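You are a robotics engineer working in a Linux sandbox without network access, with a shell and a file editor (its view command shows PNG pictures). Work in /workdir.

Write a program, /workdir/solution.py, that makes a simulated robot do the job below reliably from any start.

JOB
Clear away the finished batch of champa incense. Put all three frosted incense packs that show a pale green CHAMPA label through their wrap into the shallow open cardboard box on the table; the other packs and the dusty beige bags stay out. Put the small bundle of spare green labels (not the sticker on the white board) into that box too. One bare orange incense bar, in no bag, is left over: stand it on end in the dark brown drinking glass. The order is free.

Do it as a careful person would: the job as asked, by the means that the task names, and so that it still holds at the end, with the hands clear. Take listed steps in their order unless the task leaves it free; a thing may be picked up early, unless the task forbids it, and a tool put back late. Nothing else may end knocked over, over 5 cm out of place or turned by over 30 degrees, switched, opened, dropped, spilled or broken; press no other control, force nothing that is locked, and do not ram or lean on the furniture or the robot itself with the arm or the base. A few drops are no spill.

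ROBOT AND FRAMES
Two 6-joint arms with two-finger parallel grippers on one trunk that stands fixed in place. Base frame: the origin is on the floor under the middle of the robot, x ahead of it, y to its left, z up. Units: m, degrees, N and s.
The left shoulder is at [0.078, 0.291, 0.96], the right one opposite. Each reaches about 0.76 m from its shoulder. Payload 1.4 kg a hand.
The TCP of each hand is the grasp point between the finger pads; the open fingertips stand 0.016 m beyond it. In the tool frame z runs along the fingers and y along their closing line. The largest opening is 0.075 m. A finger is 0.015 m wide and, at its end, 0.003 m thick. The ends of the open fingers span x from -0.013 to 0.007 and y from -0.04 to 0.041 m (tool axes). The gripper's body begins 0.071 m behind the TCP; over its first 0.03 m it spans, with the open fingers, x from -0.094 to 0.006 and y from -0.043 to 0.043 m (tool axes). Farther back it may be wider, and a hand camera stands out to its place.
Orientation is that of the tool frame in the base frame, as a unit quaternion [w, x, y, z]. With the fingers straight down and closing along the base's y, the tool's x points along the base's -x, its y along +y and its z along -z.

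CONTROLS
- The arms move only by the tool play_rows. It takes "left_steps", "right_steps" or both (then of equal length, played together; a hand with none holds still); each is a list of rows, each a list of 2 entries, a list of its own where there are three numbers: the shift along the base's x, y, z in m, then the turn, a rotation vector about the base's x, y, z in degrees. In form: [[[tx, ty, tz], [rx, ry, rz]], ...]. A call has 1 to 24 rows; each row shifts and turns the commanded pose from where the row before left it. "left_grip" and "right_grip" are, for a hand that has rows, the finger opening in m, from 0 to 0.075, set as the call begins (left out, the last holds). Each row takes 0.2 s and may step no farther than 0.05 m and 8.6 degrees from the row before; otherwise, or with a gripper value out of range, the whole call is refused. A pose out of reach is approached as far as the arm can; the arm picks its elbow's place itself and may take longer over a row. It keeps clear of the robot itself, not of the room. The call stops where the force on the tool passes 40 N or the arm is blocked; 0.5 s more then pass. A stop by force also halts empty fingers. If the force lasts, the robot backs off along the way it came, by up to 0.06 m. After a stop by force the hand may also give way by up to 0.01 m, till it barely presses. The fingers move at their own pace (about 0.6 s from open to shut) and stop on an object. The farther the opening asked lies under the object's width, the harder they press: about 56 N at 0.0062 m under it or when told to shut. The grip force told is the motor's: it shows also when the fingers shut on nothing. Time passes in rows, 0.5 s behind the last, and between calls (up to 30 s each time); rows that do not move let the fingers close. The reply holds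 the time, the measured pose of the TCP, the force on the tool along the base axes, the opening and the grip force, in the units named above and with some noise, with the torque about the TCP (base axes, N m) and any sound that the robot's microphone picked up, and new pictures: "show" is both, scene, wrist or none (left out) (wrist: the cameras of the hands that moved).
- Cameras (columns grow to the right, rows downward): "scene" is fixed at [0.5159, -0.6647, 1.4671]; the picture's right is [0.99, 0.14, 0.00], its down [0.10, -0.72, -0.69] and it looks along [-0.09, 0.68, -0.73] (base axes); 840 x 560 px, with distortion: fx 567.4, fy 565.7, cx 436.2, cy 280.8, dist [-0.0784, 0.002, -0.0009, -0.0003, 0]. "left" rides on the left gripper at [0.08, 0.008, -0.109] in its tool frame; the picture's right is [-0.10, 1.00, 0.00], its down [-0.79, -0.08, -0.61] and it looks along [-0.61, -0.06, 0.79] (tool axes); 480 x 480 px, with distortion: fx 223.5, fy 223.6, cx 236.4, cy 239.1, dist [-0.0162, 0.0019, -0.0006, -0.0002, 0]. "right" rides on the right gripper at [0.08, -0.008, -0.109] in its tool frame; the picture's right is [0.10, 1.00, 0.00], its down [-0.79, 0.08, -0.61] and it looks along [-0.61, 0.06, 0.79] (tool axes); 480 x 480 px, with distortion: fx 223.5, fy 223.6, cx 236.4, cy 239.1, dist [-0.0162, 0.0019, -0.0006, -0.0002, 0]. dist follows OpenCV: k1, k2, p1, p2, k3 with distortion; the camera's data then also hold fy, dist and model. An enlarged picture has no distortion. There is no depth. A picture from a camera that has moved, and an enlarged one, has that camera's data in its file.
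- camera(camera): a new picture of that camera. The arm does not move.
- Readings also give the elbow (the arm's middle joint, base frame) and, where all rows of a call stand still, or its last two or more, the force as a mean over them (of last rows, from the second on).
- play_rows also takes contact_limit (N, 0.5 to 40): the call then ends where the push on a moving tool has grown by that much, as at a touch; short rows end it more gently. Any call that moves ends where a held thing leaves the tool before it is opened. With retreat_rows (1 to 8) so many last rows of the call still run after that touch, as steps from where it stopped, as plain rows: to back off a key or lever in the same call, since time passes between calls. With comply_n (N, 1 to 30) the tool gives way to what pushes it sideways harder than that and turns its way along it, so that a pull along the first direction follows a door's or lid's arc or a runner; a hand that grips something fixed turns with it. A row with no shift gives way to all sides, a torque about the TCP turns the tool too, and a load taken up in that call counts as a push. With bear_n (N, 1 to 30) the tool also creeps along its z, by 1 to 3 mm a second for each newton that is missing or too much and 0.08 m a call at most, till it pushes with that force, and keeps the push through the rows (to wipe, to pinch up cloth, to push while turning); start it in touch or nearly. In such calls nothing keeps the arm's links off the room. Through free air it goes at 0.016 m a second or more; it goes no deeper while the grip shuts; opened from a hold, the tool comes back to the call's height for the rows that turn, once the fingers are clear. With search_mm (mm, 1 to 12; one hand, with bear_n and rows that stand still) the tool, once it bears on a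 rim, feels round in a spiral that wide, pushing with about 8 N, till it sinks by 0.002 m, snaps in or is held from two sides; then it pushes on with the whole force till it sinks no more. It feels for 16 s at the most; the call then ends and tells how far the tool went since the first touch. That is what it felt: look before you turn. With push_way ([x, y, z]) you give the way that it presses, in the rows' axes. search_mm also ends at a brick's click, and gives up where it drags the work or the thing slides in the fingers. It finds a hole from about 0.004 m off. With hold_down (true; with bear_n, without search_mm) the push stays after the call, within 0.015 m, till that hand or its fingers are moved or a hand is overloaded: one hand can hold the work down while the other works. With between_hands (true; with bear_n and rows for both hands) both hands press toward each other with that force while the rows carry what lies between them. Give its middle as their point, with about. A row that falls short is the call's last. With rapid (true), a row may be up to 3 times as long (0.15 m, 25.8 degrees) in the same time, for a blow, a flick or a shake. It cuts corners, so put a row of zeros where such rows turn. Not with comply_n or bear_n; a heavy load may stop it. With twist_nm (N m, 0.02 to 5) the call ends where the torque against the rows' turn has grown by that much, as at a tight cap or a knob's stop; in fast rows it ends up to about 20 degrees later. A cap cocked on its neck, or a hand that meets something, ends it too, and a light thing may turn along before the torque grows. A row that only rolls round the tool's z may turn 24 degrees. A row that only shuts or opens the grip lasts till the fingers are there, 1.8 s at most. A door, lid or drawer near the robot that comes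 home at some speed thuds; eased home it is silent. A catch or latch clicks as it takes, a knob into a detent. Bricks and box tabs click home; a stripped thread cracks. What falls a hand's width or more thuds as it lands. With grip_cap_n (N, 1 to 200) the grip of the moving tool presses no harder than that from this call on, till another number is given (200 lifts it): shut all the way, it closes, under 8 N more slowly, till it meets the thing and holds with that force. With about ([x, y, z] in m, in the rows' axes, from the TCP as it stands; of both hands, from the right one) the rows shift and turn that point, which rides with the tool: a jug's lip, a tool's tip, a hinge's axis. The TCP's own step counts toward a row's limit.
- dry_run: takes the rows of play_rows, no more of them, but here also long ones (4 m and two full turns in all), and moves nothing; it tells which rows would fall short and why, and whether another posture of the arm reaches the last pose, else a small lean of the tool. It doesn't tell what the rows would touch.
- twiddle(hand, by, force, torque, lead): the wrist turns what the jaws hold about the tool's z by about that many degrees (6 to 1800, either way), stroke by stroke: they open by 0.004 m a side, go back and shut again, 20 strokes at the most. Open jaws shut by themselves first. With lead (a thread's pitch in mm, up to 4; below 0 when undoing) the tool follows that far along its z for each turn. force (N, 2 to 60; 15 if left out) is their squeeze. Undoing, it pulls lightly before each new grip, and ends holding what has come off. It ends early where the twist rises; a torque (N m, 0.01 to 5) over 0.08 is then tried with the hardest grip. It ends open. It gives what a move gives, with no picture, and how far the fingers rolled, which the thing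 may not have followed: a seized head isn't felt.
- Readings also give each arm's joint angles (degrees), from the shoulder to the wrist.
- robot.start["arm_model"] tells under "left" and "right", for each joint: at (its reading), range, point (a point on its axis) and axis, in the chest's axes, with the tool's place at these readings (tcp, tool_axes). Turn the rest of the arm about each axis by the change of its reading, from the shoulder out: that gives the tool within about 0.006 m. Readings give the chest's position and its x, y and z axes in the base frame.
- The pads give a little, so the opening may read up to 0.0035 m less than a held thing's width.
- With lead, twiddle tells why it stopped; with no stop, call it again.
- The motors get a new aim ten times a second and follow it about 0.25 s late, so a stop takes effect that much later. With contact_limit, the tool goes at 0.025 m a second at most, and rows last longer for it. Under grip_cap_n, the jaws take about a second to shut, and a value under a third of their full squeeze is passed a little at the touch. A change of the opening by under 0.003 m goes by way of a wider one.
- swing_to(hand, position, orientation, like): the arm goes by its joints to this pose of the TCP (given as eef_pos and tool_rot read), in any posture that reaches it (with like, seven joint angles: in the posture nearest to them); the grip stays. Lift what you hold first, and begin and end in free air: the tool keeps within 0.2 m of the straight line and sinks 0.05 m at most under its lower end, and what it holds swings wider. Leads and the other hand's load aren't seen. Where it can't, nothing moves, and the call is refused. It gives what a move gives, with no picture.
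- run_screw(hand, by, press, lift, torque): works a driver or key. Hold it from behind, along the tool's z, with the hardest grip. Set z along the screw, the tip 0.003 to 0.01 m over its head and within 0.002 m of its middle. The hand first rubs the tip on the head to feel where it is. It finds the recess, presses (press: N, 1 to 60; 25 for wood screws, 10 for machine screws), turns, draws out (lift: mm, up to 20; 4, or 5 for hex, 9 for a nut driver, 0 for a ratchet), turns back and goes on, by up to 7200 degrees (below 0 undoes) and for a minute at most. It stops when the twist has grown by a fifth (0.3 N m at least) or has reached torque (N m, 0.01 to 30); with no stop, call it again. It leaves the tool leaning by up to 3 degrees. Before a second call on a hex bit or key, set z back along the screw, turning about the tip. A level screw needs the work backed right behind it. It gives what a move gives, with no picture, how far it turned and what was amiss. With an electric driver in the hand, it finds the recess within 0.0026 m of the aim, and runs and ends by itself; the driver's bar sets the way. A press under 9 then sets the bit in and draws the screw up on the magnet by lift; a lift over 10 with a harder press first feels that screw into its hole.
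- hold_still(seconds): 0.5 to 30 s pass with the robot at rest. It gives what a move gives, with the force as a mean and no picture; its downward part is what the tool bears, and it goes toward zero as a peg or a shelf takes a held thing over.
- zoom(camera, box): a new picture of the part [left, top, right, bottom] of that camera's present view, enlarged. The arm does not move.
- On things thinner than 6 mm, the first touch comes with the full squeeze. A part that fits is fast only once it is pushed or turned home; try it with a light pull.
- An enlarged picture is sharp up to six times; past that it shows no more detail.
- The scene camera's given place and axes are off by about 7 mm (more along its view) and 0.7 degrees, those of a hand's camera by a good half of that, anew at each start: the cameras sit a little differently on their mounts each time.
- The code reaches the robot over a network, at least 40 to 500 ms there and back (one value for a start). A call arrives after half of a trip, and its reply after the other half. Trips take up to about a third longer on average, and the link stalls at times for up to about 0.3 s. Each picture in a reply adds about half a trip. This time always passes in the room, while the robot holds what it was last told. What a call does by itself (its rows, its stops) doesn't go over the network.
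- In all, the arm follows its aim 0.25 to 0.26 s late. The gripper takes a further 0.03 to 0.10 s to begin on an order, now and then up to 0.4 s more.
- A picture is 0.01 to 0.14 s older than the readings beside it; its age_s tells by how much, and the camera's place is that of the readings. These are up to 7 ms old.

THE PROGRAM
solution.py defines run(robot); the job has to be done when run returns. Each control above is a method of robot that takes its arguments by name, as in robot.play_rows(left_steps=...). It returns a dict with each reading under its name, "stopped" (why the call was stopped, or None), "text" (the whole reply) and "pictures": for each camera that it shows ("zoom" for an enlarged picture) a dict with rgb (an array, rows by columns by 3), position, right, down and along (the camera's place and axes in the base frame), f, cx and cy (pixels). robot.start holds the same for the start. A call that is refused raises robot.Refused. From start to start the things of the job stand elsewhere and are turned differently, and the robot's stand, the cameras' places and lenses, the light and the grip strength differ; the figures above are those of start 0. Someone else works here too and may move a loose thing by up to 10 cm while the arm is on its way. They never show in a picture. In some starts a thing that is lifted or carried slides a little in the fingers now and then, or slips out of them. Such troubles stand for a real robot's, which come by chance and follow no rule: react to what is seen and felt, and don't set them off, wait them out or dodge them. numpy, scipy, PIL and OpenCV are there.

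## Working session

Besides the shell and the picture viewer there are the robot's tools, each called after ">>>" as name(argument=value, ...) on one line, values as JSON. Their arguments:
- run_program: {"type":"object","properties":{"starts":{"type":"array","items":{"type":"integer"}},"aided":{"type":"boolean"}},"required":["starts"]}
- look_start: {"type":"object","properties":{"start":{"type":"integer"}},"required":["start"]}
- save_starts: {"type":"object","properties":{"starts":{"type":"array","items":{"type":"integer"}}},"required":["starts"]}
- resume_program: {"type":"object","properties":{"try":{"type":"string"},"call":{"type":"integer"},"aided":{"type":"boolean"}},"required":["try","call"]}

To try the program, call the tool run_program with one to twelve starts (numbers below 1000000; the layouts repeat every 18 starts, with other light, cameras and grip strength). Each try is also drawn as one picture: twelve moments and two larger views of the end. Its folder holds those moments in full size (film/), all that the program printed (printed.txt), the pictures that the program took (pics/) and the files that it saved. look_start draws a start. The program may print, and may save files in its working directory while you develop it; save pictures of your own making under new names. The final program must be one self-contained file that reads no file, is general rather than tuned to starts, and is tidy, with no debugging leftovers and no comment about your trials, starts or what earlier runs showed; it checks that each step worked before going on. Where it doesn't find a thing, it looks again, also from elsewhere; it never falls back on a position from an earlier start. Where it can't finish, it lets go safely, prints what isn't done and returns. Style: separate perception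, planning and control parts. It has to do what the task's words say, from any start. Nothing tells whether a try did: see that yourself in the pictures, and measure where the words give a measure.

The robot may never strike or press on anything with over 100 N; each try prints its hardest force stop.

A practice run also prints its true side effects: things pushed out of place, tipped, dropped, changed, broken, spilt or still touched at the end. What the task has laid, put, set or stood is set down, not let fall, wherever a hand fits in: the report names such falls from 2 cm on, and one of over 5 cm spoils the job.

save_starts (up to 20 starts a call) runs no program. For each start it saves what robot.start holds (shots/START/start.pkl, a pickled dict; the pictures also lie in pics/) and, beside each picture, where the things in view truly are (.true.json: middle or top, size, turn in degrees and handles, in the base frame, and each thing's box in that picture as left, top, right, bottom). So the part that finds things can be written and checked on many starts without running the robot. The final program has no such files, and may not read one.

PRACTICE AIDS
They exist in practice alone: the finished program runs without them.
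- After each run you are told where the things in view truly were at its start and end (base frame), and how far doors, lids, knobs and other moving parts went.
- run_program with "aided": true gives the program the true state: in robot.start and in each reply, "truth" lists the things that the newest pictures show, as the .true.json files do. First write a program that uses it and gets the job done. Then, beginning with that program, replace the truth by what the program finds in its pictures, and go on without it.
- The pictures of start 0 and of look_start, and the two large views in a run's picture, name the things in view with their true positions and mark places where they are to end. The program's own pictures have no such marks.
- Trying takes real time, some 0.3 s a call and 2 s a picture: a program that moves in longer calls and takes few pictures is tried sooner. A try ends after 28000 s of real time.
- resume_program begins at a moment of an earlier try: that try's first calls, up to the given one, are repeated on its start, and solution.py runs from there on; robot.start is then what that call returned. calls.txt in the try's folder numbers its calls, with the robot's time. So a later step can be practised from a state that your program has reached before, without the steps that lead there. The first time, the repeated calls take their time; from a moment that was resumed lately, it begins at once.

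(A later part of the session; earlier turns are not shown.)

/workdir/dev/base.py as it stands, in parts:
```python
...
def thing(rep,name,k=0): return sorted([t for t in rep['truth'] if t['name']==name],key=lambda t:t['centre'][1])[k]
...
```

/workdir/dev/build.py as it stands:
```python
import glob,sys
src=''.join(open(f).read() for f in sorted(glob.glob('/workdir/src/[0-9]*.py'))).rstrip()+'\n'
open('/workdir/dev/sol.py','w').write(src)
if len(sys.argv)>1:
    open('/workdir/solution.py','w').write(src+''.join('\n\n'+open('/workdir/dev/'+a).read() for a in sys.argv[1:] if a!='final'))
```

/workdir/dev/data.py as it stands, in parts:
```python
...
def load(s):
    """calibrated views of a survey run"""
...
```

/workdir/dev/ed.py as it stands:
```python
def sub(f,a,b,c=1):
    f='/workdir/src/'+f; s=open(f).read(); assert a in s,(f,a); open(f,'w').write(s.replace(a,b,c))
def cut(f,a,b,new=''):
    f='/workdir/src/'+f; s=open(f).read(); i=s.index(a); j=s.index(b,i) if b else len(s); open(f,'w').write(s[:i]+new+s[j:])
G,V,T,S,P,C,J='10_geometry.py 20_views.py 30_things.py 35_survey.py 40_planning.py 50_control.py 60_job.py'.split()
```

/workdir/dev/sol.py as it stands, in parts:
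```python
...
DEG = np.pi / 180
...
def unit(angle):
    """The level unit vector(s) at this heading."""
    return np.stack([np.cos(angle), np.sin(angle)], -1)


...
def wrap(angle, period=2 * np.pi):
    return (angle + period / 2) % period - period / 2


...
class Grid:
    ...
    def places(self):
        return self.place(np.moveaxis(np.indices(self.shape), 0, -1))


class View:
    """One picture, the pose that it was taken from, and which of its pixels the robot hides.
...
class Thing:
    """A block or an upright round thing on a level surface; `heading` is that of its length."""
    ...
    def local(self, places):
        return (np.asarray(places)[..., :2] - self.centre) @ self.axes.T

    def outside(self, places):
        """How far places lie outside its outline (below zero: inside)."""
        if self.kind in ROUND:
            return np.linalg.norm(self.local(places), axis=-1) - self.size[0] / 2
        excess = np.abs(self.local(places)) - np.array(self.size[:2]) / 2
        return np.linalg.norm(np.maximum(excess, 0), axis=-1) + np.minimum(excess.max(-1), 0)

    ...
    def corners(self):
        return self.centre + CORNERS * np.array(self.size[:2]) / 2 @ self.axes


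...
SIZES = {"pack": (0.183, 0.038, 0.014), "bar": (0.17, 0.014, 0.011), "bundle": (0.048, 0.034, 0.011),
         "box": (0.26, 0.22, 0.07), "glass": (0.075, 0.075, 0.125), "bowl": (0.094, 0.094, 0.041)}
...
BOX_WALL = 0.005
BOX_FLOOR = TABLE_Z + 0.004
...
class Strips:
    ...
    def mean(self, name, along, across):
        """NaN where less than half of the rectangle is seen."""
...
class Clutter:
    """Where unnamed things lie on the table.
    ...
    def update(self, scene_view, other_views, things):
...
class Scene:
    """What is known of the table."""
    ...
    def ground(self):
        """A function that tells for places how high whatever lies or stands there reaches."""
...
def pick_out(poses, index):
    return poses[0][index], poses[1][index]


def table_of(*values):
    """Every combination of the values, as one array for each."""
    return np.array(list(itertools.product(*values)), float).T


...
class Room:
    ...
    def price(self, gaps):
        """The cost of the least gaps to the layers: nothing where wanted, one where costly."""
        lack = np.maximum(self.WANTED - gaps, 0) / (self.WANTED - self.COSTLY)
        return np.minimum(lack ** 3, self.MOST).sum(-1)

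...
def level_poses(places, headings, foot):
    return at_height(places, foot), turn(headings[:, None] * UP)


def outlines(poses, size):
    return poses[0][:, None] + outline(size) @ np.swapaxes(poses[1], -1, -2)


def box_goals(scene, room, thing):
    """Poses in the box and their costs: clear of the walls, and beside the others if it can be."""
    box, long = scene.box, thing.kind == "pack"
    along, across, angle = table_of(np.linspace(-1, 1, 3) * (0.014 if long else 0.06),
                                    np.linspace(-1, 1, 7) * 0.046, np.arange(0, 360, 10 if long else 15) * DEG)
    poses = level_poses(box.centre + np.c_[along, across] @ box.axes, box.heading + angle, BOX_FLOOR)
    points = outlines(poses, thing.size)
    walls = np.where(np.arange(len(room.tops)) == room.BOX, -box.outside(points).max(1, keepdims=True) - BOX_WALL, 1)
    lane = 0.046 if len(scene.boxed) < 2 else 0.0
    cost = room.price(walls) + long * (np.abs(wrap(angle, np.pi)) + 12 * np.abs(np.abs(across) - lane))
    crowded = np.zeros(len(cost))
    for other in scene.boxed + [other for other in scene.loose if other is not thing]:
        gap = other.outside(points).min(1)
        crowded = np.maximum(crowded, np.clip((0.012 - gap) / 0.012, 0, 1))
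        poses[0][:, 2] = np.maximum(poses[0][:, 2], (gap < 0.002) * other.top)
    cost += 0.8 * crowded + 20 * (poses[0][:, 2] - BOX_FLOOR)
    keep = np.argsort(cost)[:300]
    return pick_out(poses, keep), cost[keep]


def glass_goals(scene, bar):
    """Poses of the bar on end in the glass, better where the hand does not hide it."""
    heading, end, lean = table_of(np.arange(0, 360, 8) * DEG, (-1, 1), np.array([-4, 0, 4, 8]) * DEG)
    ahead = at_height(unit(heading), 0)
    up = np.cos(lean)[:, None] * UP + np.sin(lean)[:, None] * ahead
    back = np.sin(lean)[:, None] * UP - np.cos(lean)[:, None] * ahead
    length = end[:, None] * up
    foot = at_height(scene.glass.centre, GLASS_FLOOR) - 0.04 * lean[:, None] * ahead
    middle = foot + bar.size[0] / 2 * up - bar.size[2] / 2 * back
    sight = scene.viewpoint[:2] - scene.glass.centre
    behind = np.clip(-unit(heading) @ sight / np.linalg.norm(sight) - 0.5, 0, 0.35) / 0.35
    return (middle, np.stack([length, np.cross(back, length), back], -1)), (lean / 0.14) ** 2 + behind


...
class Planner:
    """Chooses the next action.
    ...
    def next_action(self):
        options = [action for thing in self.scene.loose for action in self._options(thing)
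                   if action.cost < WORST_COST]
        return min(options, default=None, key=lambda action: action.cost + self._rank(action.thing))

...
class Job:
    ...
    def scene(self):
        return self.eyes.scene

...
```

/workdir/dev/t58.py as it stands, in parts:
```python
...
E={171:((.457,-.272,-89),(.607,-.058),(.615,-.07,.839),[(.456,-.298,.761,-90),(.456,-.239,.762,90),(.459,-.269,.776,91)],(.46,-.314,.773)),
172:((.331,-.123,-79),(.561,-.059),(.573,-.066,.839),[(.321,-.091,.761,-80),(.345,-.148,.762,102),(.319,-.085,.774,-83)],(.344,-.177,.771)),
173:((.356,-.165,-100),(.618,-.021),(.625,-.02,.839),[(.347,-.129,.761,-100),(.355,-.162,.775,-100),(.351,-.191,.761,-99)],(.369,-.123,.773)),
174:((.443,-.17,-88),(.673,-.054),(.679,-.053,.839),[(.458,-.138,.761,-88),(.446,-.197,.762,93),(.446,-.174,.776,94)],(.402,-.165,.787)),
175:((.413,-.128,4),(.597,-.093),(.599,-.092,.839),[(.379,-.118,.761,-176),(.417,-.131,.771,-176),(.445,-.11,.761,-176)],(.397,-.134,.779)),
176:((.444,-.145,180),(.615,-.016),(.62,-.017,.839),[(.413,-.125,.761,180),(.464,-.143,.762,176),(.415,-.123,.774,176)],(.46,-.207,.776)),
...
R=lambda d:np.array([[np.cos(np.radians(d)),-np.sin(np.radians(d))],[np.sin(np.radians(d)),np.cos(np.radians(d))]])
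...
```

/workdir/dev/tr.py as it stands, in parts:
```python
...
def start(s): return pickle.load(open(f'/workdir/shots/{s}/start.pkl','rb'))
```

View /workdir/runs/024_start184/film.png

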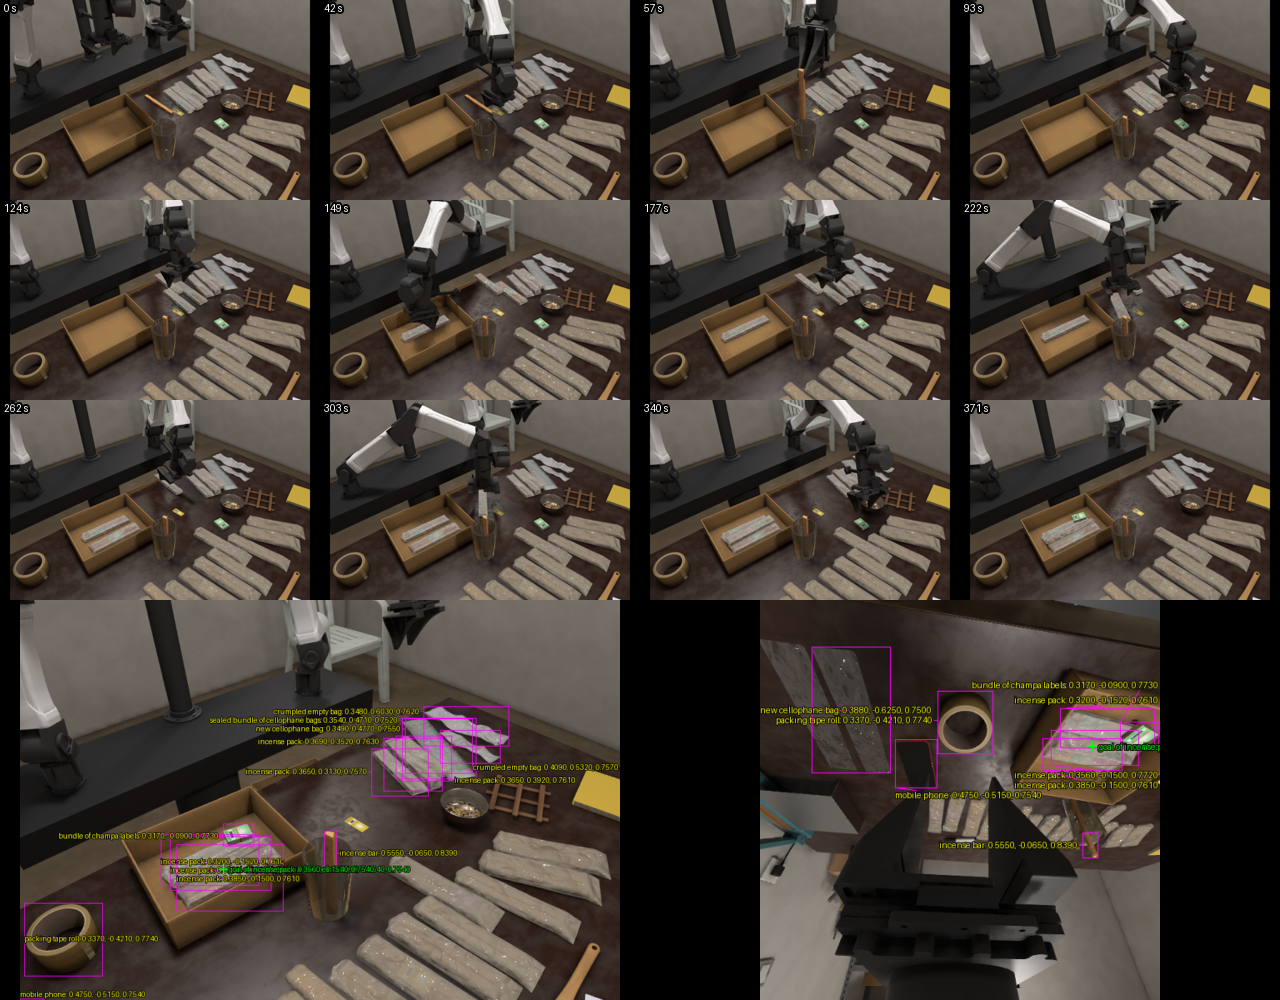

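```bash
cd /workdir/runs/024_start184; ls film; ls pics/*.png | sed 's/pics\///' | tr '\n' ' '; echo; cat calls.txt | sed 's/ s play_rows/p/; s/ s zoom/z/' | tr '\n' ';'; cat /workdir/dev/mont.py
```

```text
00_0s.png
01_42s.png
02_57s.png
03_93s.png
04_124s.png
05_149s.png
06_177s.png
07_222s.png
08_262s.png
09_303s.png
10_340s.png
11_371s.png
000_left.png 000_right.png 000_scene.png 001_left.png 001_right.png 002_left.png 002_right.png 003_scene.png 004_zoom.png 006_zoom.png 007_zoom.png 008_zoom.png 009_zoom.png 010_left.png 010_scene.png 011_left.png 011_scene.png 017_left.png 017_scene.png 018_zoom.png 019_scene.png 020_zoom.png 029_scene.png 030_zoom.png 031_left.png 031_scene.png 032_left.png 032_scene.png 039_scene.png 040_zoom.png 041_zoom.png 042_zoom.png 043_zoom.png 044_left.png 044_scene.png 045_left.png 045_scene.png 051_left.png 051_scene.png 059_scene.png 060_zoom.png 061_zoom.png 062_zoom.png 063_left.png 063_scene.png 064_left.png 064_scene.png 069_left.png 069_scene.png 074_scene.png 075_zoom.png 076_zoom.png 077_zoom.png 078_zoom.png 079_right.png 079_scene.png 080_right.png 080_scene.png 085_right.png 085_scene.png 090_scene.png 091_left.png 091_scene.png 092_left.png 092_scene.png 097_left.png 097_scene.png 102_scene.png 103_zoom.png 104_zoom.png 105_zoom.png 106_right.png 106_scene.png 107_right.png 107_scene.png 112_right.png 112_scene.png 117_scene.png 118_left.png 118_scene.png 119_left.png 119_scene.png 124_left.png 124_scene.png 129_scene.png 
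1 1.9p;2 4.6p;3 8.7p;4 21.4z;5 22.4z;6 23.1z;7 24.3z;8 24.9z;9 39.6p;10 42.3p;11 44.2p;12 46.8p;13 48.2p;14 49.9p;15 54.4p;16 55.2z;17 57.0p;18 57.8z;19 59.3p;20 67.2p;21 69.5p;22 70.9p;23 72.3p;24 74.0p;25 78.9p;26 79.5z;27 92.8p;28 95.6p;29 97.5p;30 99.7p;31 101.2p;32 103.6p;33 105.3p;34 108.6p;35 110.9z;36 111.7z;37 112.5z;38 113.2z;39 124.3p;40 126.8p;41 128.7p;42 131.3p;43 133.3p;44 134.9p;45 139.0p;46 141.5p;47 142.9p;48 148.7p;49 150.2p;50 151.8p;51 153.5p;52 158.2p;53 160.8z;54 161.5z;55 162.2z;56 174.0p;57 176.9p;58 178.7p;59 181.8p;60 183.7p;61 185.2p;62 187.8p;63 190.2p;64 194.4p;65 195.7p;66 197.3p;67 200.9p;68 203.6z;69 204.3z;70 205.2z;71 206.0z;72 219.0p;73 221.9p;74 223.8p;75 226.6p;76 228.6p;77 230.3p;78 235.0p;79 237.5p;80 243.0p;81 244.3p;82 246.0p;83 249.8p;84 259.5p;85 262.1p;86 264.0p;87 266.8p;88 268.1p;89 269.7p;90 272.3p;91 274.7p;92 279.1p;93 280.3p;94 281.8p;95 285.6p;96 288.0z;97 288.7z;98 289.4z;99 300.4p;100 303.1p;101 305.1p;102 307.6p;103 309.4p;104 311.1p;105 316.0p;106 318.6p;107 324.0p;108 325.3p;109 327.0p;110 331.0p;111 339.8p;112 342.7p;113 344.4p;114 346.9p;115 348.8p;116 350.5p;117 354.6p;118 357.0p;119 362.7p;120 364.0p;121 365.8p;122 370.5p;# montage of the survey (parked) scene pictures of a run
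import sys,glob,os
from PIL import Image, ImageDraw
import numpy as np
rows=[]
for run in sys.argv[1:]:
    d=f'/workdir/runs/{run}/pics'; ns=sorted(glob.glob(d+'/*_scene.png'))
    keep=[n for n in ns if not os.path.exists(n.replace('scene','left')) and not os.path.exists(n.replace('scene','right'))]
    a=np.array(Image.open(keep[0]).convert('RGB')).astype(int); b=np.array(Image.open(keep[-1]).convert('RGB')).astype(int)
    import cv2
    m=cv2.morphologyEx((np.abs(a-b).max(2)>60).astype(np.uint8),cv2.MORPH_OPEN,np.ones((5,5))); m[:130]=0
    ys,xs=np.nonzero(m); cx,cy=np.median(xs),np.median(ys)
    ims=[]
    for n in keep:
        t=Image.open(n).crop((cx-230,cy-150,cx+230,cy+150)).resize((322,210),Image.LANCZOS); ImageDraw.Draw(t).text((3,3),run[4:]+' '+os.path.basename(n)[:3],fill='yellow'); ims.append(t)
    rows+= [ims[i:i+5] for i in range(0,len(ims),5)]
im=Image.new('RGB',(322*5,210*len(rows)))
for r,row in enumerate(rows):
    for c,t in enumerate(row): im.paste(t,(322*c,210*r))
im.save('/workdir/pics/v.png')
```

```bash
cd /workdir/dev; python - <<'EOF'
import cv2, numpy as np
d='../runs/024_start184/pics/'
t=[]
for n in ('059','090','112','117','129'):
    im=cv2.resize(cv2.imread(d+n+'_scene.png')[290:440,190:390],None,fx=3,fy=3,interpolation=cv2.INTER_CUBIC); cv2.putText(im,n,(5,22),0,0.8,(0,255,255),2); t.append(im)
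im=cv2.imread(d+'124_left.png')[0:360]; t.append(cv2.resize(im,(600,450),interpolation=cv2.INTER_CUBIC))
cv2.imwrite('../pics/box_184.png',np.vstack([np.hstack(t[:3]),np.hstack(t[3:])]))
EOF
```

```text
(no output)
```

View /workdir/pics/box_184.png

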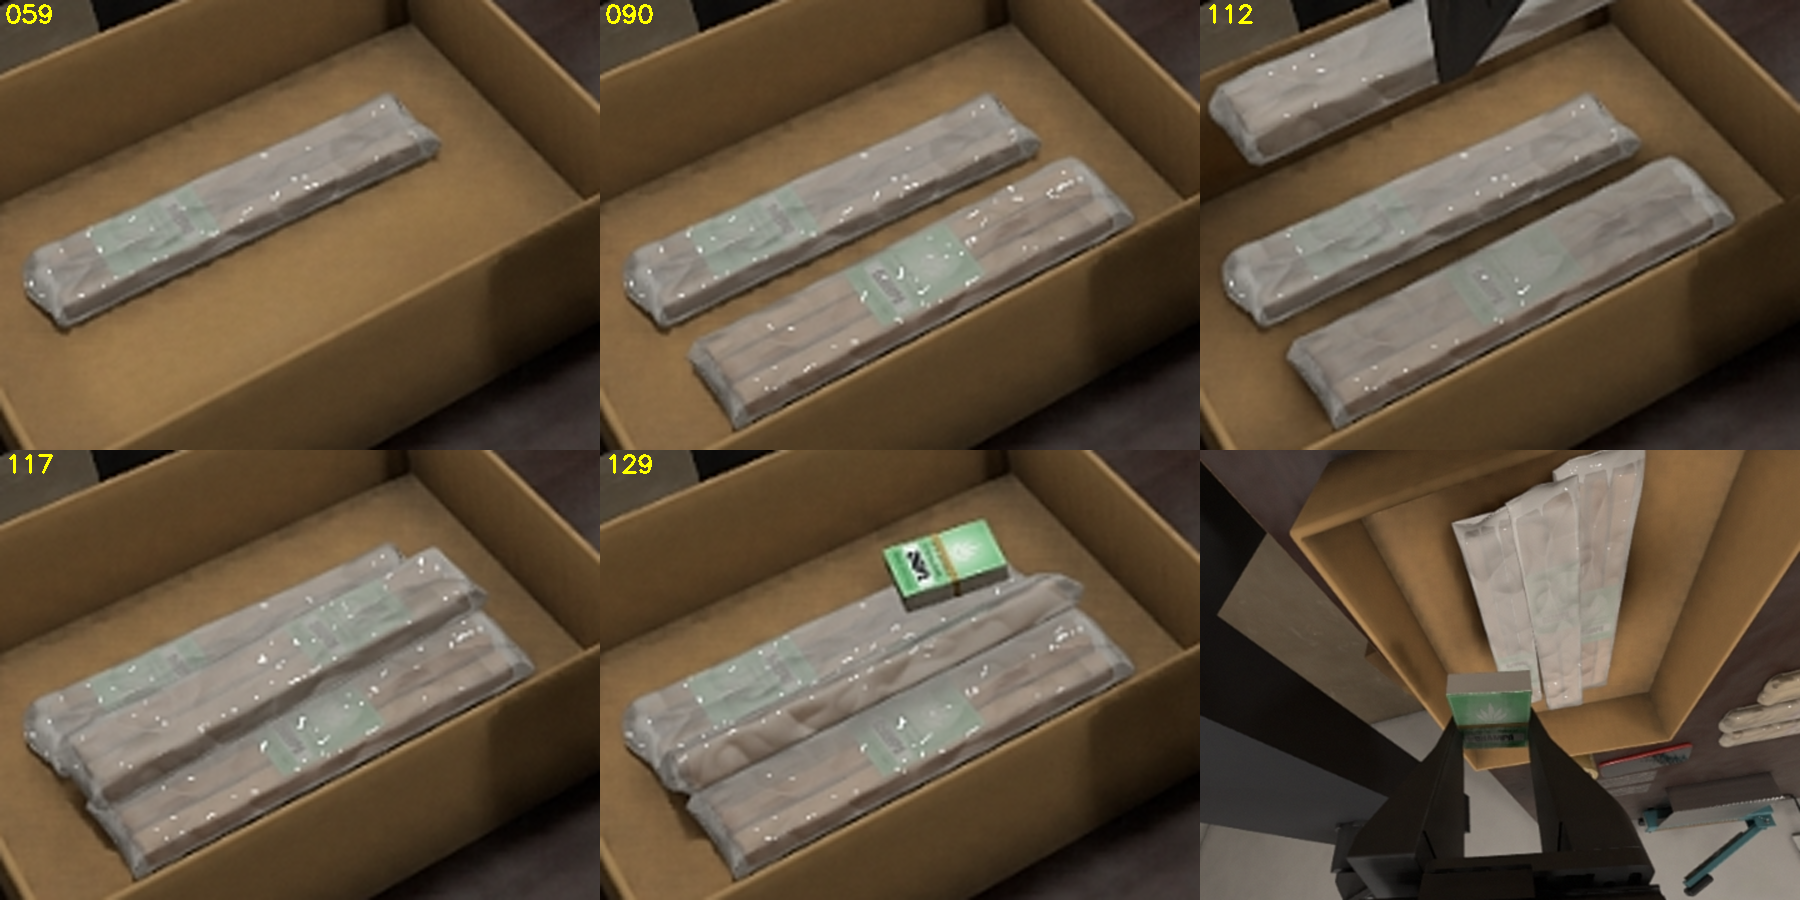

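```bash
cd /workdir/src; sed -n 1,85p 30_things.py; grep -n "def covers_box_floor" -A22 30_things.py; grep -n "class Clutter" -A14 30_things.py; cat ../dev/fake.py
```

```text
# ======================================================================================
# Perception: finding the things
# ======================================================================================

@dataclass(frozen=True, eq=False)
class Thing:
    """A block or an upright round thing on a level surface; `heading` is that of its length."""
    kind: str
    centre: np.ndarray
    heading: float
    size: tuple                              # length, width, height
    score: float = 1.0
    foot: float = TABLE_Z
    view: View = None                        # the picture that it was found in
    tilt: float = 0.0                        # how steeply it rises along its heading, if it leans on something
    fallen: bool = False                     # whether it was found by its outline alone, after a slip

    @property
    def axes(self):
        return np.array([unit(self.heading), unit(self.heading + np.pi / 2)])

    @property
    def frame(self):
        """The pose of its own frame, whose origin is the middle of its underside."""
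        return at_height(self.centre, self.foot), turn(self.heading * UP) @ turn([0, -self.tilt, 0])

    @property
    def top(self):
        return self.foot + self.size[2] + self.size[0] / 2 * abs(np.sin(self.tilt))

    def local(self, places):
        return (np.asarray(places)[..., :2] - self.centre) @ self.axes.T

    def outside(self, places):
        """How far places lie outside its outline (below zero: inside)."""
        if self.kind in ROUND:
            return np.linalg.norm(self.local(places), axis=-1) - self.size[0] / 2
        excess = np.abs(self.local(places)) - np.array(self.size[:2]) / 2
        return np.linalg.norm(np.maximum(excess, 0), axis=-1) + np.minimum(excess.max(-1), 0)

    def spine(self, count=9):
        return self.centre + np.outer(np.linspace(-0.5, 0.5, count) * self.size[0], self.axes[0])

    def corners(self):
        return self.centre + CORNERS * np.array(self.size[:2]) / 2 @ self.axes


CORNERS = np.array([(1, 1), (1, -1), (-1, -1), (-1, 1)])
SIZES = {"pack": (0.183, 0.038, 0.014), "bar": (0.17, 0.014, 0.011), "bundle": (0.048, 0.034, 0.011),
         "box": (0.26, 0.22, 0.07), "glass": (0.075, 0.075, 0.125), "bowl": (0.094, 0.094, 0.041)}
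ROUND = ("glass", "bowl")
BOX_WALL = 0.005
BOX_FLOOR = TABLE_Z + 0.004
GLASS_FLOOR = TABLE_Z + 0.004


class Strips:
    """Means of a feature over rectangles that lie at a fixed offset from every cell of a raster."""

    def __init__(self, features, seen, source, grid, reach):
        corner = source.cell(grid.place((0, 0)))
        self.warp = np.c_[(source.axes @ grid.axes.T)[::-1, ::-1], corner[::-1]]
        self.features, self.grid, self.pad = features, grid, int(reach / grid.step) + 2
        self.shape = tuple(n - 2 * self.pad for n in grid.shape)
        self.turned = {"seen": (self._turn(seen) > 0.99).astype(np.float32)}
        self.means = {}

    def mean(self, name, along, across):
        """NaN where less than half of the rectangle is seen."""
        (i, rows), (j, columns) = (self._span(*sorted(limits)) for limits in (along, across))
        if (name, rows, columns) not in self.means:
            if name not in self.turned:
                self.turned[name] = self._turn(self.features[name]) * self.turned["seen"]
            share, total = (cv2.blur(self.turned[n], (columns, rows), anchor=(0, 0)) for n in ("seen", name))
            self.means[name, rows, columns] = total / np.where(share > 0.5, share, np.float32("nan"))
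        return self.means[name, rows, columns][i:i + self.shape[0], j:j + self.shape[1]]

    def _turn(self, values):
        return cv2.warpAffine(values.astype(np.float32), self.warp, self.grid.shape[::-1],
                              flags=cv2.INTER_LINEAR | cv2.WARP_INVERSE_MAP)

    def _span(self, low, high):
        count = int(round((high - low) / self.grid.step + 1e-6)) + 1
        return self.pad + int(round((low + high) / 2 / self.grid.step - (count - 1) / 2)), count

411:def covers_box_floor(view, box, thing):
412-    """The share of a thing's expected outline, as far as the walls show it, that is not cardboard."""
413-    grid = Grid(thing.centre, np.array(thing.size[:2]) + 0.02, 0.002, thing.heading)
414-    rgb, seen = view.ortho(grid, thing.top)
415-    seen &= ~screened(at_height(grid.places(), thing.top), view.pose()[0], [box])
416-    logs = log_colour(rgb[seen])
417-    return float(np.mean(logs[:, 0] - logs[:, 2] < 0.45)) if seen.mean() > 0.2 else None
418-
419-
420-def pack_freshness(view, pack):
421-    """Green of a pack's label less the beige of its wrap: high for CHAMPA, low for the dusty bags."""
422-    grid = Grid(pack.centre, (pack.size[0] - 0.03, 0.02), 0.002, pack.heading)
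423-    rgb, seen = view.ortho(grid, pack.top)
424-    if seen.mean() < 0.5:
425-        return -1.0
426-    red, green, blue = log_colour(rgb[seen]).T
427-    return float(np.percentile(green - red, 88) - np.median(red - blue))
428-
429-
430-def find_table_edge(views):
431-    """The x of the table's near edge: the long line across that all views agree on."""
432-    grid = Grid.over((0.15, 0.44, -0.45, 0.45), 0.002)
433-    lines = 0
519:class Clutter:
520-    """Where unnamed things lie on the table.
521-
522-    The table is dark and the things on it are light, but so is its sheen.  Sheen moves with the
523-    viewpoint, so a place is bare if any view shows it dark, and stays so while it looks the same.
524-    """
525-
526-    def __init__(self, edge):
527-        self.grid = Grid.over(WORK_AREA, 0.002)
528-        self.on_table = self.grid.places()[..., 0] > edge
529-        self.taken = self.on_table.copy()
530-        self.last_light = np.full(self.grid.shape, np.nan)
531-        self.named = np.zeros(self.grid.shape, bool)
532-
533-    def taken_at(self, places):
# dry test of the logic on recorded survey pictures (no physics)
import sys,pickle,glob,os,numpy as np
from scipy.spatial.transform import Rotation as Rot
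os.chdir('/tmp'); sys.path.insert(0,'/workdir'); import solution as S
L=pickle.load(open(glob.glob(f'/workdir/runs/00[67]_start{sys.argv[1]}/log.pkl')[0],'rb'))
class R:
    Refused=KeyError; start=L[0][1]; n=0
    def __init__(s): s.p={h:S.read_pose(s.start,h) for h in S.HANDS}; s.w={h:0.075 for h in S.HANDS}
    def play_rows(s,show='none',**k):
        s.n+=1; r=dict(L[min(s.n,2)][1]); r['pictures']={**L[1][1]['pictures'],**L[2][1]['pictures']}
        if s.n>int(sys.argv[2]): raise SystemExit
        for h in S.HANDS:
            for t,v in k.get(h+'_steps',[]):
                assert np.linalg.norm(t)<=0.05 and np.linalg.norm(v)<=8.6,(t,v); s.p[h]=(s.p[h][0]+t,S.turn(np.radians(v))@s.p[h][1])
            if h+'_grip' in k: s.w[h]=k[h+'_grip'] or (0.013 if s.n<11 else 0.035)
            if s.n>2: r[h+'_eef_pos']=s.p[h][0].tolist(); r[h+'_tool_rot']=np.roll(Rot.from_matrix(s.p[h][1]).as_quat(),1).tolist(); r[h+'_grip_width']=s.w[h]
        return r
    def zoom(s,camera,box): return {'pictures':{'zoom':L[2][1]['pictures']['scene']}}
S.Job.FIRST_LOOKS=S.Job.FIRST_LOOKS[:1]; S.run(R())
```

```bash
cd /workdir/dev; cat >> t58.py <<'EOF'
E.update({183:((.402,-.206,89),0,0,[(.405,-.237,.761,89),(.403,-.169,.762,88),(.413,-.209,.77,88)],(.418,-.184,.777)),
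184:((.356,-.154,175),0,0,[(.32,-.152,.761,175),(.356,-.15,.772,-5),(.385,-.15,.761,-5)],(.317,-.09,.773)),
203:((.471,-.169,9),0,0,[(.442,-.177,.761,13),(.49,-.151,.762,8),(.488,-.171,.777,-175)],(.483,-.105,.789)),
186:((.378,-.183,94),0,0,[(.371,-.147,.761,93),(.376,-.208,.762,93),(.384,-.22,.777,89)],(.325,-.203,.789)),
205:((.392,-.246,19),0,0,[(.412,-.219,.761,-161),(.361,-.251,.762,17),(.401,-.265,.775,-163)],(.318,-.215,.769)),
188:((.421,-.167,-109),0,0,[(.415,-.125,.761,-108),(.418,-.199,.762,-110),(.413,-.169,.771,-110)],(.447,-.133,.773))})
print('across/along/z in the box frame')
for s,(b,g,bar,ps,bu) in E.items():
    print(s,' | '.join('%4.0f %4.0f z%.0f'%(*((np.array(p[:2])-b[:2])@R(b[2])*1e3),p[2]*1e3) for p in sorted(ps,key=lambda p:p[2])+[bu]))
EOF
python t58.py | tail -19
```

```text
across/along/z in the box frame
171   26   -1 z761 |  -33   -0 z762 |   -3    2 z776 |   42    2 z773
172  -33   -4 z761 |   27    9 z762 |  -40   -5 z774 |   55    2 z771
173  -34  -15 z761 |   26   -0 z761 |   -3   -2 z775 |  -44    6 z773
174  -31   16 z761 |   27    2 z762 |    4    3 z776 |   -6  -41 z787
175  -33   12 z761 |   33   16 z761 |    4   -3 z771 |  -16   -5 z779
176   31  -20 z761 |  -20   -2 z762 |   29  -22 z774 |  -16   62 z776
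177   34    3 z761 |  -27  -17 z762 |    9   -8 z775 |  -24   56 z782
178  -33   14 z761 |   45   -6 z761 |    5    7 z768 |  -40   55 z773
179  -35  -18 z761 |   29    4 z762 |   -0  -11 z776 |  -48  -50 z773
180   39    2 z761 |  -35    3 z762 |    7   -8 z769 |   -7   -4 z779
181   35   -1 z761 |  -26   -7 z762 |  -26  -14 z777 |   -8  -74 z789
182  -26   -8 z761 |   30    4 z762 |    5   -7 z776 |   66  -54 z768
183  -31   -4 z761 |   37   -0 z762 |   -3  -11 z770 |   22  -16 z777
184   36    1 z761 |  -29   -7 z761 |    0   -4 z772 |   44  -60 z773
203  -30   -3 z761 |   22   15 z762 |   16   -5 z777 |   22   61 z789
186   36    4 z761 |  -25    4 z762 |  -37   -3 z777 |  -16   54 z789
205   28   19 z761 |  -31    5 z762 |    2  -21 z775 |  -60   53 z769
188  -38  -19 z761 |   31    8 z762 |    4   -7 z771 |  -41   14 z773
```

```bash
cd /workdir/dev; ls ../shots | tr '\n' ' '; ls ../shots/0 ../shots/0/pics; grep -l "next_action" t*.py; cat t55.py | head -50; python - <<'EOF'
import json
print(json.dumps(json.load(open('../shots/0/pics/000_scene.true.json')))[:900])
EOF
```

```text
0 1 10 11 12 13 14 15 16 17 2 3 4 5 6 7 8 9 ../shots/0:
pics
start.pkl

../shots/0/pics:
000_left.json
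000_left.png
000_left.true.json
000_right.json
000_right.png
000_right.true.json
000_scene.json
000_scene.png
000_scene.true.json
t17.py
t36.py
t39.py
t40.py
t41.py
t51.py
import glob, sys, numpy as np, sol as S
from replay import *
np.set_printoptions(precision=2,suppress=True)
ds=sorted(glob.glob('../runs/01[478]*/log.pkl'))[int(sys.argv[1])::2]
for d in ds:
    d=d[:-8]; log=load_run(d); job=S.Job(Replay(log)); got=[]
    old=job.eyes.survey
    def sv(reply,views=(),**k): got.extend(views); return old(reply,views,**k)
    job.eyes.survey=sv; job.get_bearings(); e=job.eyes
    packs=[t for t in e.scene.loose if t.kind=='pack']
    print(d[8:],len(packs),flush=True)
    for v in got:
        ref=[round(S.pack_freshness(v,p),2) for p in packs]
        out=[]
        rough=[t for t in S.search(v,'pack',e.scene.area,12) if t.score>0.21][:7]
        for t in rough:
            f=S.refit(v,t)
            if f and f.score>0.45:
                true=any(S.overlap(f,p) for p in packs)
                out.append(f"{'T' if true else 'X'+str(f.centre)} s{f.score:.2f} f{S.pack_freshness(v,f):.2f}"+('' if true else f" ov{S.pack_freshness(e.overview,f):.2f}"))
        print('  ',v.camera,v.tool[0],ref,' | '.join(out),flush=True)
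{"time_s": 0.0, "things": [{"name": "incense bar", "centre": [0.47, 0.02, 0.755], "size": [0.014, 0.17, 0.011], "yaw": -90.0, "tilt": 0, "foot_top_z": [0.75, 0.761], "box": [411, 275, 508, 294]}, {"name": "tumbler", "top": [0.627, -0.043, 0.754], "size": [0.045, 0.045], "yaw": -157.0}, {"name": "incense pack", "centre": [0.362, 0.083, 0.757], "size": [0.036, 0.179, 0.013], "yaw": 84.0, "tilt": 0, "foot_top_z": [0.75, 0.763], "box": [355, 238, 454, 271]}, {"name": "order box", "top": [0.414, -0.216, 0.754], "size": [0.206, 0.246], "yaw": -19.0}, {"name": "incense pack", "centre": [0.486, 0.152, 0.758], "size": [0.034, 0.186, 0.016], "yaw": -97.0, "tilt": 0, "foot_top_z": [0.75, 0.766], "box": [424, 220, 525, 252]}, {"name": "bundle of champa labels", "centre": [0.686, 0.141, 0.755], "size": [0.034, 0.048, 0.011], "yaw": 19.0, "tilt": 0, "foot_top_z": [0.75, 0.761], "box": [567, 239, 594, 
```

```bash
cd /workdir/dev; cp sol.py sol_old.py; cat > e92.py <<'EOF'
from ed import *
cut(P, '''def box_goals(scene, room, thing):''', '''def glass_goals(''', '''def toppling(ground, poses, size):
    """How far one side of a thing would sink if it were laid down a little off each pose, as a mean."""
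    shares = table_of(np.linspace(-0.45, 0.45, 10), np.linspace(-0.45, 0.45, 6), [0]).T
    ways = unit(np.arange(8) * np.pi / 4)
    points = (poses[0][:, None] + shares * size @ np.swapaxes(poses[1], -1, -2))[..., :2]
    heights = ground(points + np.vstack([0.006 * ways, 0.013 * ways])[:, None, None])
    sides = [heights[..., shares[:, :2] @ way > 0.05].max(-1) for way in ways]
    return np.ptp(sides, axis=0).mean(0)


def box_goals(scene, room, thing):
    """Poses in the box and their costs: clear of the walls, steady, and beside the others if it can be."""
    box, long = scene.box, thing.kind == "pack"
    along, across, angle = table_of(np.arange(-1, 2) * 0.014 if long else np.arange(-2, 3) * 0.035,
                                    (np.arange(-3, 4) if long else np.arange(-5, 6)) * 0.0155,
                                    np.arange(0, 360, 10 if long else 15) * DEG)
    poses = level_poses(box.centre + np.c_[along, across] @ box.axes, box.heading + angle, BOX_FLOOR)
    points = outlines(poses, thing.size)
    walls = np.where(np.arange(len(room.tops)) == room.BOX, -box.outside(points).max(1, keepdims=True) - BOX_WALL, 1)
    lane = 0.046 if len(scene.boxed) < 2 else 0.0
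    cost = room.price(walls) + long * (np.abs(wrap(angle, np.pi)) + 12 * np.abs(np.abs(across) - lane))
    crowded = np.zeros(len(cost))
    for other in scene.boxed + [other for other in scene.loose if other is not thing]:
        gap = other.outside(points).min(1)
        crowded = np.maximum(crowded, np.clip((0.012 - gap) / 0.012, 0, 1))
        poses[0][:, 2] = np.maximum(poses[0][:, 2], (gap < 0.002) * other.top)
    cost += 0.8 * crowded + 20 * (poses[0][:, 2] - BOX_FLOOR) + 250 * toppling(scene.ground(), poses, thing.size)
    keep = np.argsort(cost)[:400]
    return pick_out(poses, keep), cost[keep]


''')
EOF
python e92.py; python build.py; cat > t59.py <<'EOF'
# plans the whole job from true start poses with perfect execution, and draws the filled boxes
import sys, json, glob, pickle, time, importlib, cv2, numpy as np
from dataclasses import replace
import sol as NEW
S=importlib.import_module(sys.argv[1]); np.set_printoptions(precision=0,suppress=True)
tiles=[]
for n in range(18):
    st=pickle.load(open(f'../shots/{n}/start.pkl','rb')); T={}
    for f in glob.glob(f'../shots/{n}/pics/*.true.json'):
        for t in json.load(open(f))['things']: T[t['name'],tuple(np.round(t.get('centre',t.get('top'))[:2],2))]=t
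    get=lambda name:[t for (k,_),t in T.items() if k==name]
    mk=lambda kind,t:S.Thing(kind,np.array(t.get('centre',t.get('top'))[:2]),np.radians(t['yaw']+90),S.SIZES[kind])
    packs=sorted(get('incense pack'),key=lambda t:t['centre'][1]); ref=np.array(packs[2]['centre'][:2]); edge=ref[0]-0.172
    sc=S.Scene(edge,S.Clutter(edge),S.View(st['pictures']['scene'],'scene',np.zeros(6),st)); sc.overview.pixels[...,3]=255
    pl=sc.clutter.grid.places(); sc.clutter.taken=np.any([mk('pack',t).outside(pl)<0 for t in packs[3:]]+[pl[...,0]>edge+0.45],0)
    sc.box=mk('box',get('order box')[0]); sc.glass=mk('glass',(get('tumbler')+get('dark brown glass tumbler'))[0])
    sc.bowls=[S.Thing('bowl',ref+d,0,S.SIZES['bowl']) for d in ((0.188,0.046),(-0.035,-0.663))]
    sc.loose=[mk('pack',t) for t in packs[:3]]+[mk('bundle',get('bundle of champa labels')[0])]; sc.bar_stands=True
    out=[]; t0=time.time(); k=0; bundle=sc.loose.pop()
    for k in range(14):
        if not sc.loose:
            if bundle is None: break
            sc.loose,bundle=[bundle],None
        a=S.Planner(sc,{h:np.zeros(6) for h in S.HANDS},[]).next_action()
        if a is None: out.append('STUCK'); break
        sc.loose.remove(a.thing); o=a.outcome
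        if a.kind=='put':
            top=NEW.toppling(sc.ground(),S.pick_out(a.goal,None),o.size)[0]
            out.append(f'{o.kind[0]}{a.hand[0].upper()} {sc.box.local(o.centre)*1e3} {np.degrees(S.wrap(o.heading-sc.box.heading,np.pi)):.0f} z{(o.foot-S.BOX_FLOOR)*1e3:.0f} t{top*1e3:.1f} c{a.cost:.1f}'); sc.boxed.append(o)
        else: sc.loose.append(o)
    print(n,k,f'{time.time()-t0:.0f}s',' | '.join(out),flush=True)
    im=np.zeros((280,240,3),np.uint8); px=lambda t:(sc.box.local(t.corners())[:,::-1]*1e3+(120,140)).astype(np.int32)
    cv2.polylines(im,[px(sc.box)],True,(0,140,200),2)
    for t in sc.boxed:
        g=int(110+(t.foot-S.BOX_FLOOR)*5000); cv2.fillConvexPoly(im,px(t),(g,g,g) if t.kind=='pack' else (0,g,0))
    cv2.putText(im,str(n),(15,32),0,0.6,(0,255,255),1); tiles.append(im)
cv2.imwrite(f'../pics/fill_{sys.argv[1]}.png',np.vstack([np.hstack(tiles[i:i+6]) for i in (0,6,12)]))
EOF
(OMP_NUM_THREADS=1 timeout 1500 python t59.py sol > o0.txt 2>&1 &  OMP_NUM_THREADS=1 timeout 1500 python t59.py sol_old > o1.txt 2>&1; wait); cat o0.txt; echo; cat o1.txt
```

```text
0 7 26s pR [  0. -31.] 0 z0 t0.0 c0.2 | pR [-0. 31.] 0 z0 t0.0 c0.2 | pR [0. 0.] -10 z14 t0.0 c1.3 | bL [35.  0.] 0 z28 t0.0 c5.6
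1 6 26s pR [ 0. 31.] 0 z0 t0.0 c1.2 | pR [ -0. -31.] 0 z0 t0.0 c0.2 | pL [ 14. -31.] -0 z14 t0.0 c2.4 | bL [-35. -31.] 75 z28 t0.0 c2.2
2 5 20s pR [-14.  31.] 0 z0 t0.0 c0.5 | pL [-14. -31.] 0 z0 t0.0 c0.6 | pL [  0. -31.] 0 z14 t0.0 c1.8 | bL [-35.  31.] 0 z14 t0.0 c3.8
3 7 37s pR [ 0. 31.] 0 z0 t0.0 c0.2 | pR [ -0. -31.] 0 z0 t0.0 c0.2 | pL [14. -0.] -20 z14 t0.0 c2.6 | bL [ 35. -15.] -0 z28 t0.0 c5.4
4 7 30s pL [-14. -31.] 0 z0 t0.0 c0.5 | pR [-0. 31.] 0 z0 t0.0 c0.2 | pR [0. 0.] 10 z14 t0.0 c1.3 | bL [-70. -15.] 0 z28 t0.0 c2.1
5 6 20s pL [14. 31.] 0 z0 t0.0 c1.1 | pR [ 14. -31.] 0 z0 t0.0 c1.2 | pL [14. 31.] 0 z14 t0.0 c2.3 | bL [ 35. -31.] -75 z14 t0.0 c1.8
6 7 30s pR [  0. -31.] 0 z0 t0.0 c1.2 | pR [-0. 31.] 0 z0 t0.0 c0.2 | pR [0. 0.] -10 z14 t0.0 c1.3 | bL [0. 0.] -75 z28 t0.0 c2.6
7 7 26s pR [ 14. -31.] -0 z0 t0.0 c1.1 | pR [-0. 31.] 0 z0 t0.0 c1.2 | pR [0. 0.] -10 z14 t0.0 c1.3 | bL [ 70. -15.] 0 z28 t0.0 c1.8
8 5 19s pL [-14.  31.] 0 z0 t0.0 c0.9 | pL [-14. -31.] 0 z0 t0.0 c1.4 | pL [-14.  31.] 0 z14 t0.0 c2.0 | bL [-35. -31.] -15 z14 t0.0 c8.3
9 8 33s pR [-0. 31.] 0 z0 t0.0 c0.2 | pR [  0. -31.] -0 z0 t0.0 c0.2 | pR [0. 0.] 10 z14 t0.0 c1.3 | bR [0. 0.] 0 z28 t0.0 c1.4
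10 5 23s pL [ 0. 31.] 0 z0 t0.0 c0.2 | pL [ 14. -31.] -0 z0 t0.0 c1.2 | pL [ 0. 31.] 0 z14 t0.0 c1.5 | bL [ -0. -31.] -45 z14 t0.0 c2.5
11 6 27s pL [-14.  31.] 0 z0 t0.0 c0.8 | pR [ -0. -31.] 0 z0 t0.0 c0.2 | pL [-14.  31.] 0 z14 t0.0 c1.8 | bL [ 0. 31.] -15 z28 t0.0 c6.0
12 7 30s pR [ -0. -31.] 0 z0 t0.0 c0.3 | pR [ 0. 31.] -0 z0 t0.0 c0.2 | pL [-14.  31.] 0 z14 t0.0 c2.5 | bL [ 0. 31.] -75 z28 t0.0 c1.9
13 5 18s pL [14. 31.] 0 z0 t0.0 c0.8 | pL [ 14. -31.] 0 z0 t0.0 c1.0 | pR [0. 0.] 10 z14 t0.0 c2.3 | bL [35. -0.] 75 z28 t0.0 c2.4
14 6 27s pL [-14. -31.] 0 z0 t0.0 c0.9 | pR [-0. 31.] 0 z0 t0.0 c0.3 | pL [-14. -31.] 0 z14 t0.0 c2.0 | bR [35. 31.] 0 z14 t0.0 c3.9
15 7 32s pR [-14. -31.] -0 z0 t0.0 c1.2 | pR [ 0. 31.] -0 z0 t0.0 c0.2 | pR [0. 0.] 10 z14 t0.0 c1.3 | bL [35.  0.] -15 z28 t0.0 c3.8
16 6 23s pL [14. 31.] 0 z0 t0.0 c0.8 | pL [ 14. -31.] 0 z0 t0.0 c1.0 | pR [0. 0.] -10 z14 t0.0 c1.5 | bL [35. -0.] 15 z28 t0.0 c1.9
17 6 23s pR [ -0. -31.] 0 z0 t0.0 c1.2 | pR [-14.  31.] 0 z0 t0.0 c1.2 | pR [0. 0.] 10 z14 t0.0 c1.3 | bR [70. 16.] -60 z28 t0.0 c2.3

0 7 23s pR [  0. -31.] 0 z0 t0.0 c0.2 | pR [-0. 31.] 0 z0 t0.0 c0.2 | pR [0. 0.] 0 z14 t3.5 c1.1 | bL [ 0. 15.] -15 z28 t1.8 c5.6
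1 7 24s pR [ -0. -31.] 0 z0 t0.0 c1.2 | pR [ 0. 31.] 0 z0 t0.0 c0.2 | pR [0. 0.] 0 z14 t5.3 c1.1 | bL [ -0. -31.] 90 z28 t14.0 c2.1
2 5 17s pR [-14.  31.] 0 z0 t0.0 c0.5 | pL [-14. -31.] 0 z0 t0.0 c0.6 | pL [-14.   0.] 0 z14 t5.3 c1.6 | bL [60. 46.] 15 z14 t7.0 c3.9
3 7 29s pR [  0. -31.] 0 z0 t0.0 c0.2 | pR [-0. 31.] 0 z0 t0.0 c0.2 | pL [14. -0.] -20 z14 t0.0 c2.6 | bL [ -0. -15.] -0 z28 t5.3 c5.4
4 7 24s pL [-14. -31.] 0 z0 t0.0 c0.5 | pR [ 0. 31.] 0 z0 t0.0 c0.2 | pR [0. 0.] 0 z14 t5.3 c1.1 | bL [-60. -46.] -15 z14 t6.1 c2.0
5 6 15s pL [14. 31.] 0 z0 t0.0 c1.1 | pR [ 14. -31.] 0 z0 t0.0 c1.2 | pL [14. 15.] 0 z14 t4.4 c2.1 | bL [60. 31.] 90 z28 t6.1 c1.8
6 7 26s pR [  0. -31.] 0 z0 t0.0 c1.2 | pR [-0. 31.] 0 z0 t0.0 c0.2 | pR [0. 0.] 0 z14 t5.3 c1.1 | bL [ -0. -15.] 90 z28 t8.8 c2.4
7 6 17s pR [ 14. -31.] -0 z0 t0.0 c1.1 | pR [ 0. 31.] 0 z0 t0.0 c1.2 | pL [14. -0.] -0 z14 t5.3 c2.3 | bL [60. 31.] 0 z28 t8.8 c1.8
8 5 14s pL [-14.  31.] 0 z0 t0.0 c1.0 | pL [-14. -31.] 0 z0 t0.0 c1.4 | pL [-14.   0.] 0 z14 t5.3 c1.8 | bL [-0. 15.] -90 z28 t7.0 c8.6
9 8 27s pR [ -0. -31.] 0 z0 t0.0 c0.2 | pR [ 0. 31.] -0 z0 t0.0 c0.2 | pR [0. 0.] -0 z14 t5.3 c1.1 | bR [-0. 46.] 15 z14 t5.3 c1.1
10 5 18s pL [-0. 31.] 0 z0 t0.0 c0.2 | pL [ 14. -31.] -0 z0 t0.0 c1.2 | pL [ 0. 15.] 0 z14 t5.3 c1.4 | bL [-60. -46.] -90 z14 t7.0 c2.6
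11 6 22s pL [-14.  31.] 0 z0 t0.0 c0.8 | pR [ -0. -31.] 0 z0 t0.0 c0.2 | pL [-14.  31.] 0 z14 t0.0 c1.8 | bL [-0. 15.] -30 z28 t5.3 c6.0
12 8 26s pR [  0. -31.] 0 z0 t0.0 c0.3 | pR [-0. 31.] -0 z0 t0.0 c0.2 | pR [0. 0.] -0 z14 t5.3 c1.1 | bL [-60.  31.] 75 z28 t14.0 c1.9
13 5 17s pL [14. 31.] 0 z0 t0.0 c0.8 | pL [ 14. -31.] 0 z0 t0.0 c1.0 | pR [0. 0.] 0 z14 t5.3 c2.1 | bL [ 0. 31.] 0 z28 t9.6 c2.4
14 6 22s pL [-14. -31.] 0 z0 t0.0 c1.0 | pR [-0. 31.] 0 z0 t0.0 c0.3 | pL [-14.  -0.] 0 z14 t5.3 c2.0 | bL [  0. -15.] -90 z28 t5.3 c4.1
15 7 26s pR [-14.  31.] -0 z0 t0.0 c1.2 | pR [ -0. -31.] -0 z0 t0.0 c0.2 | pR [0. 0.] -0 z14 t5.3 c1.1 | bL [ 0. 15.] -30 z28 t6.1 c3.9
16 6 16s pL [14. 31.] 0 z0 t0.0 c0.8 | pL [ 14. -31.] 0 z0 t0.0 c1.0 | pR [0. 0.] 0 z14 t5.3 c1.4 | bL [60. 46.] 0 z14 t7.0 c1.7
17 6 17s pR [ -0. -31.] 0 z0 t0.0 c1.2 | pR [-14.  31.] 0 z0 t0.0 c1.2 | pR [0. 0.] 0 z14 t5.3 c1.1 | bL [-60.  31.] -90 z28 t14.0 c1.9
```

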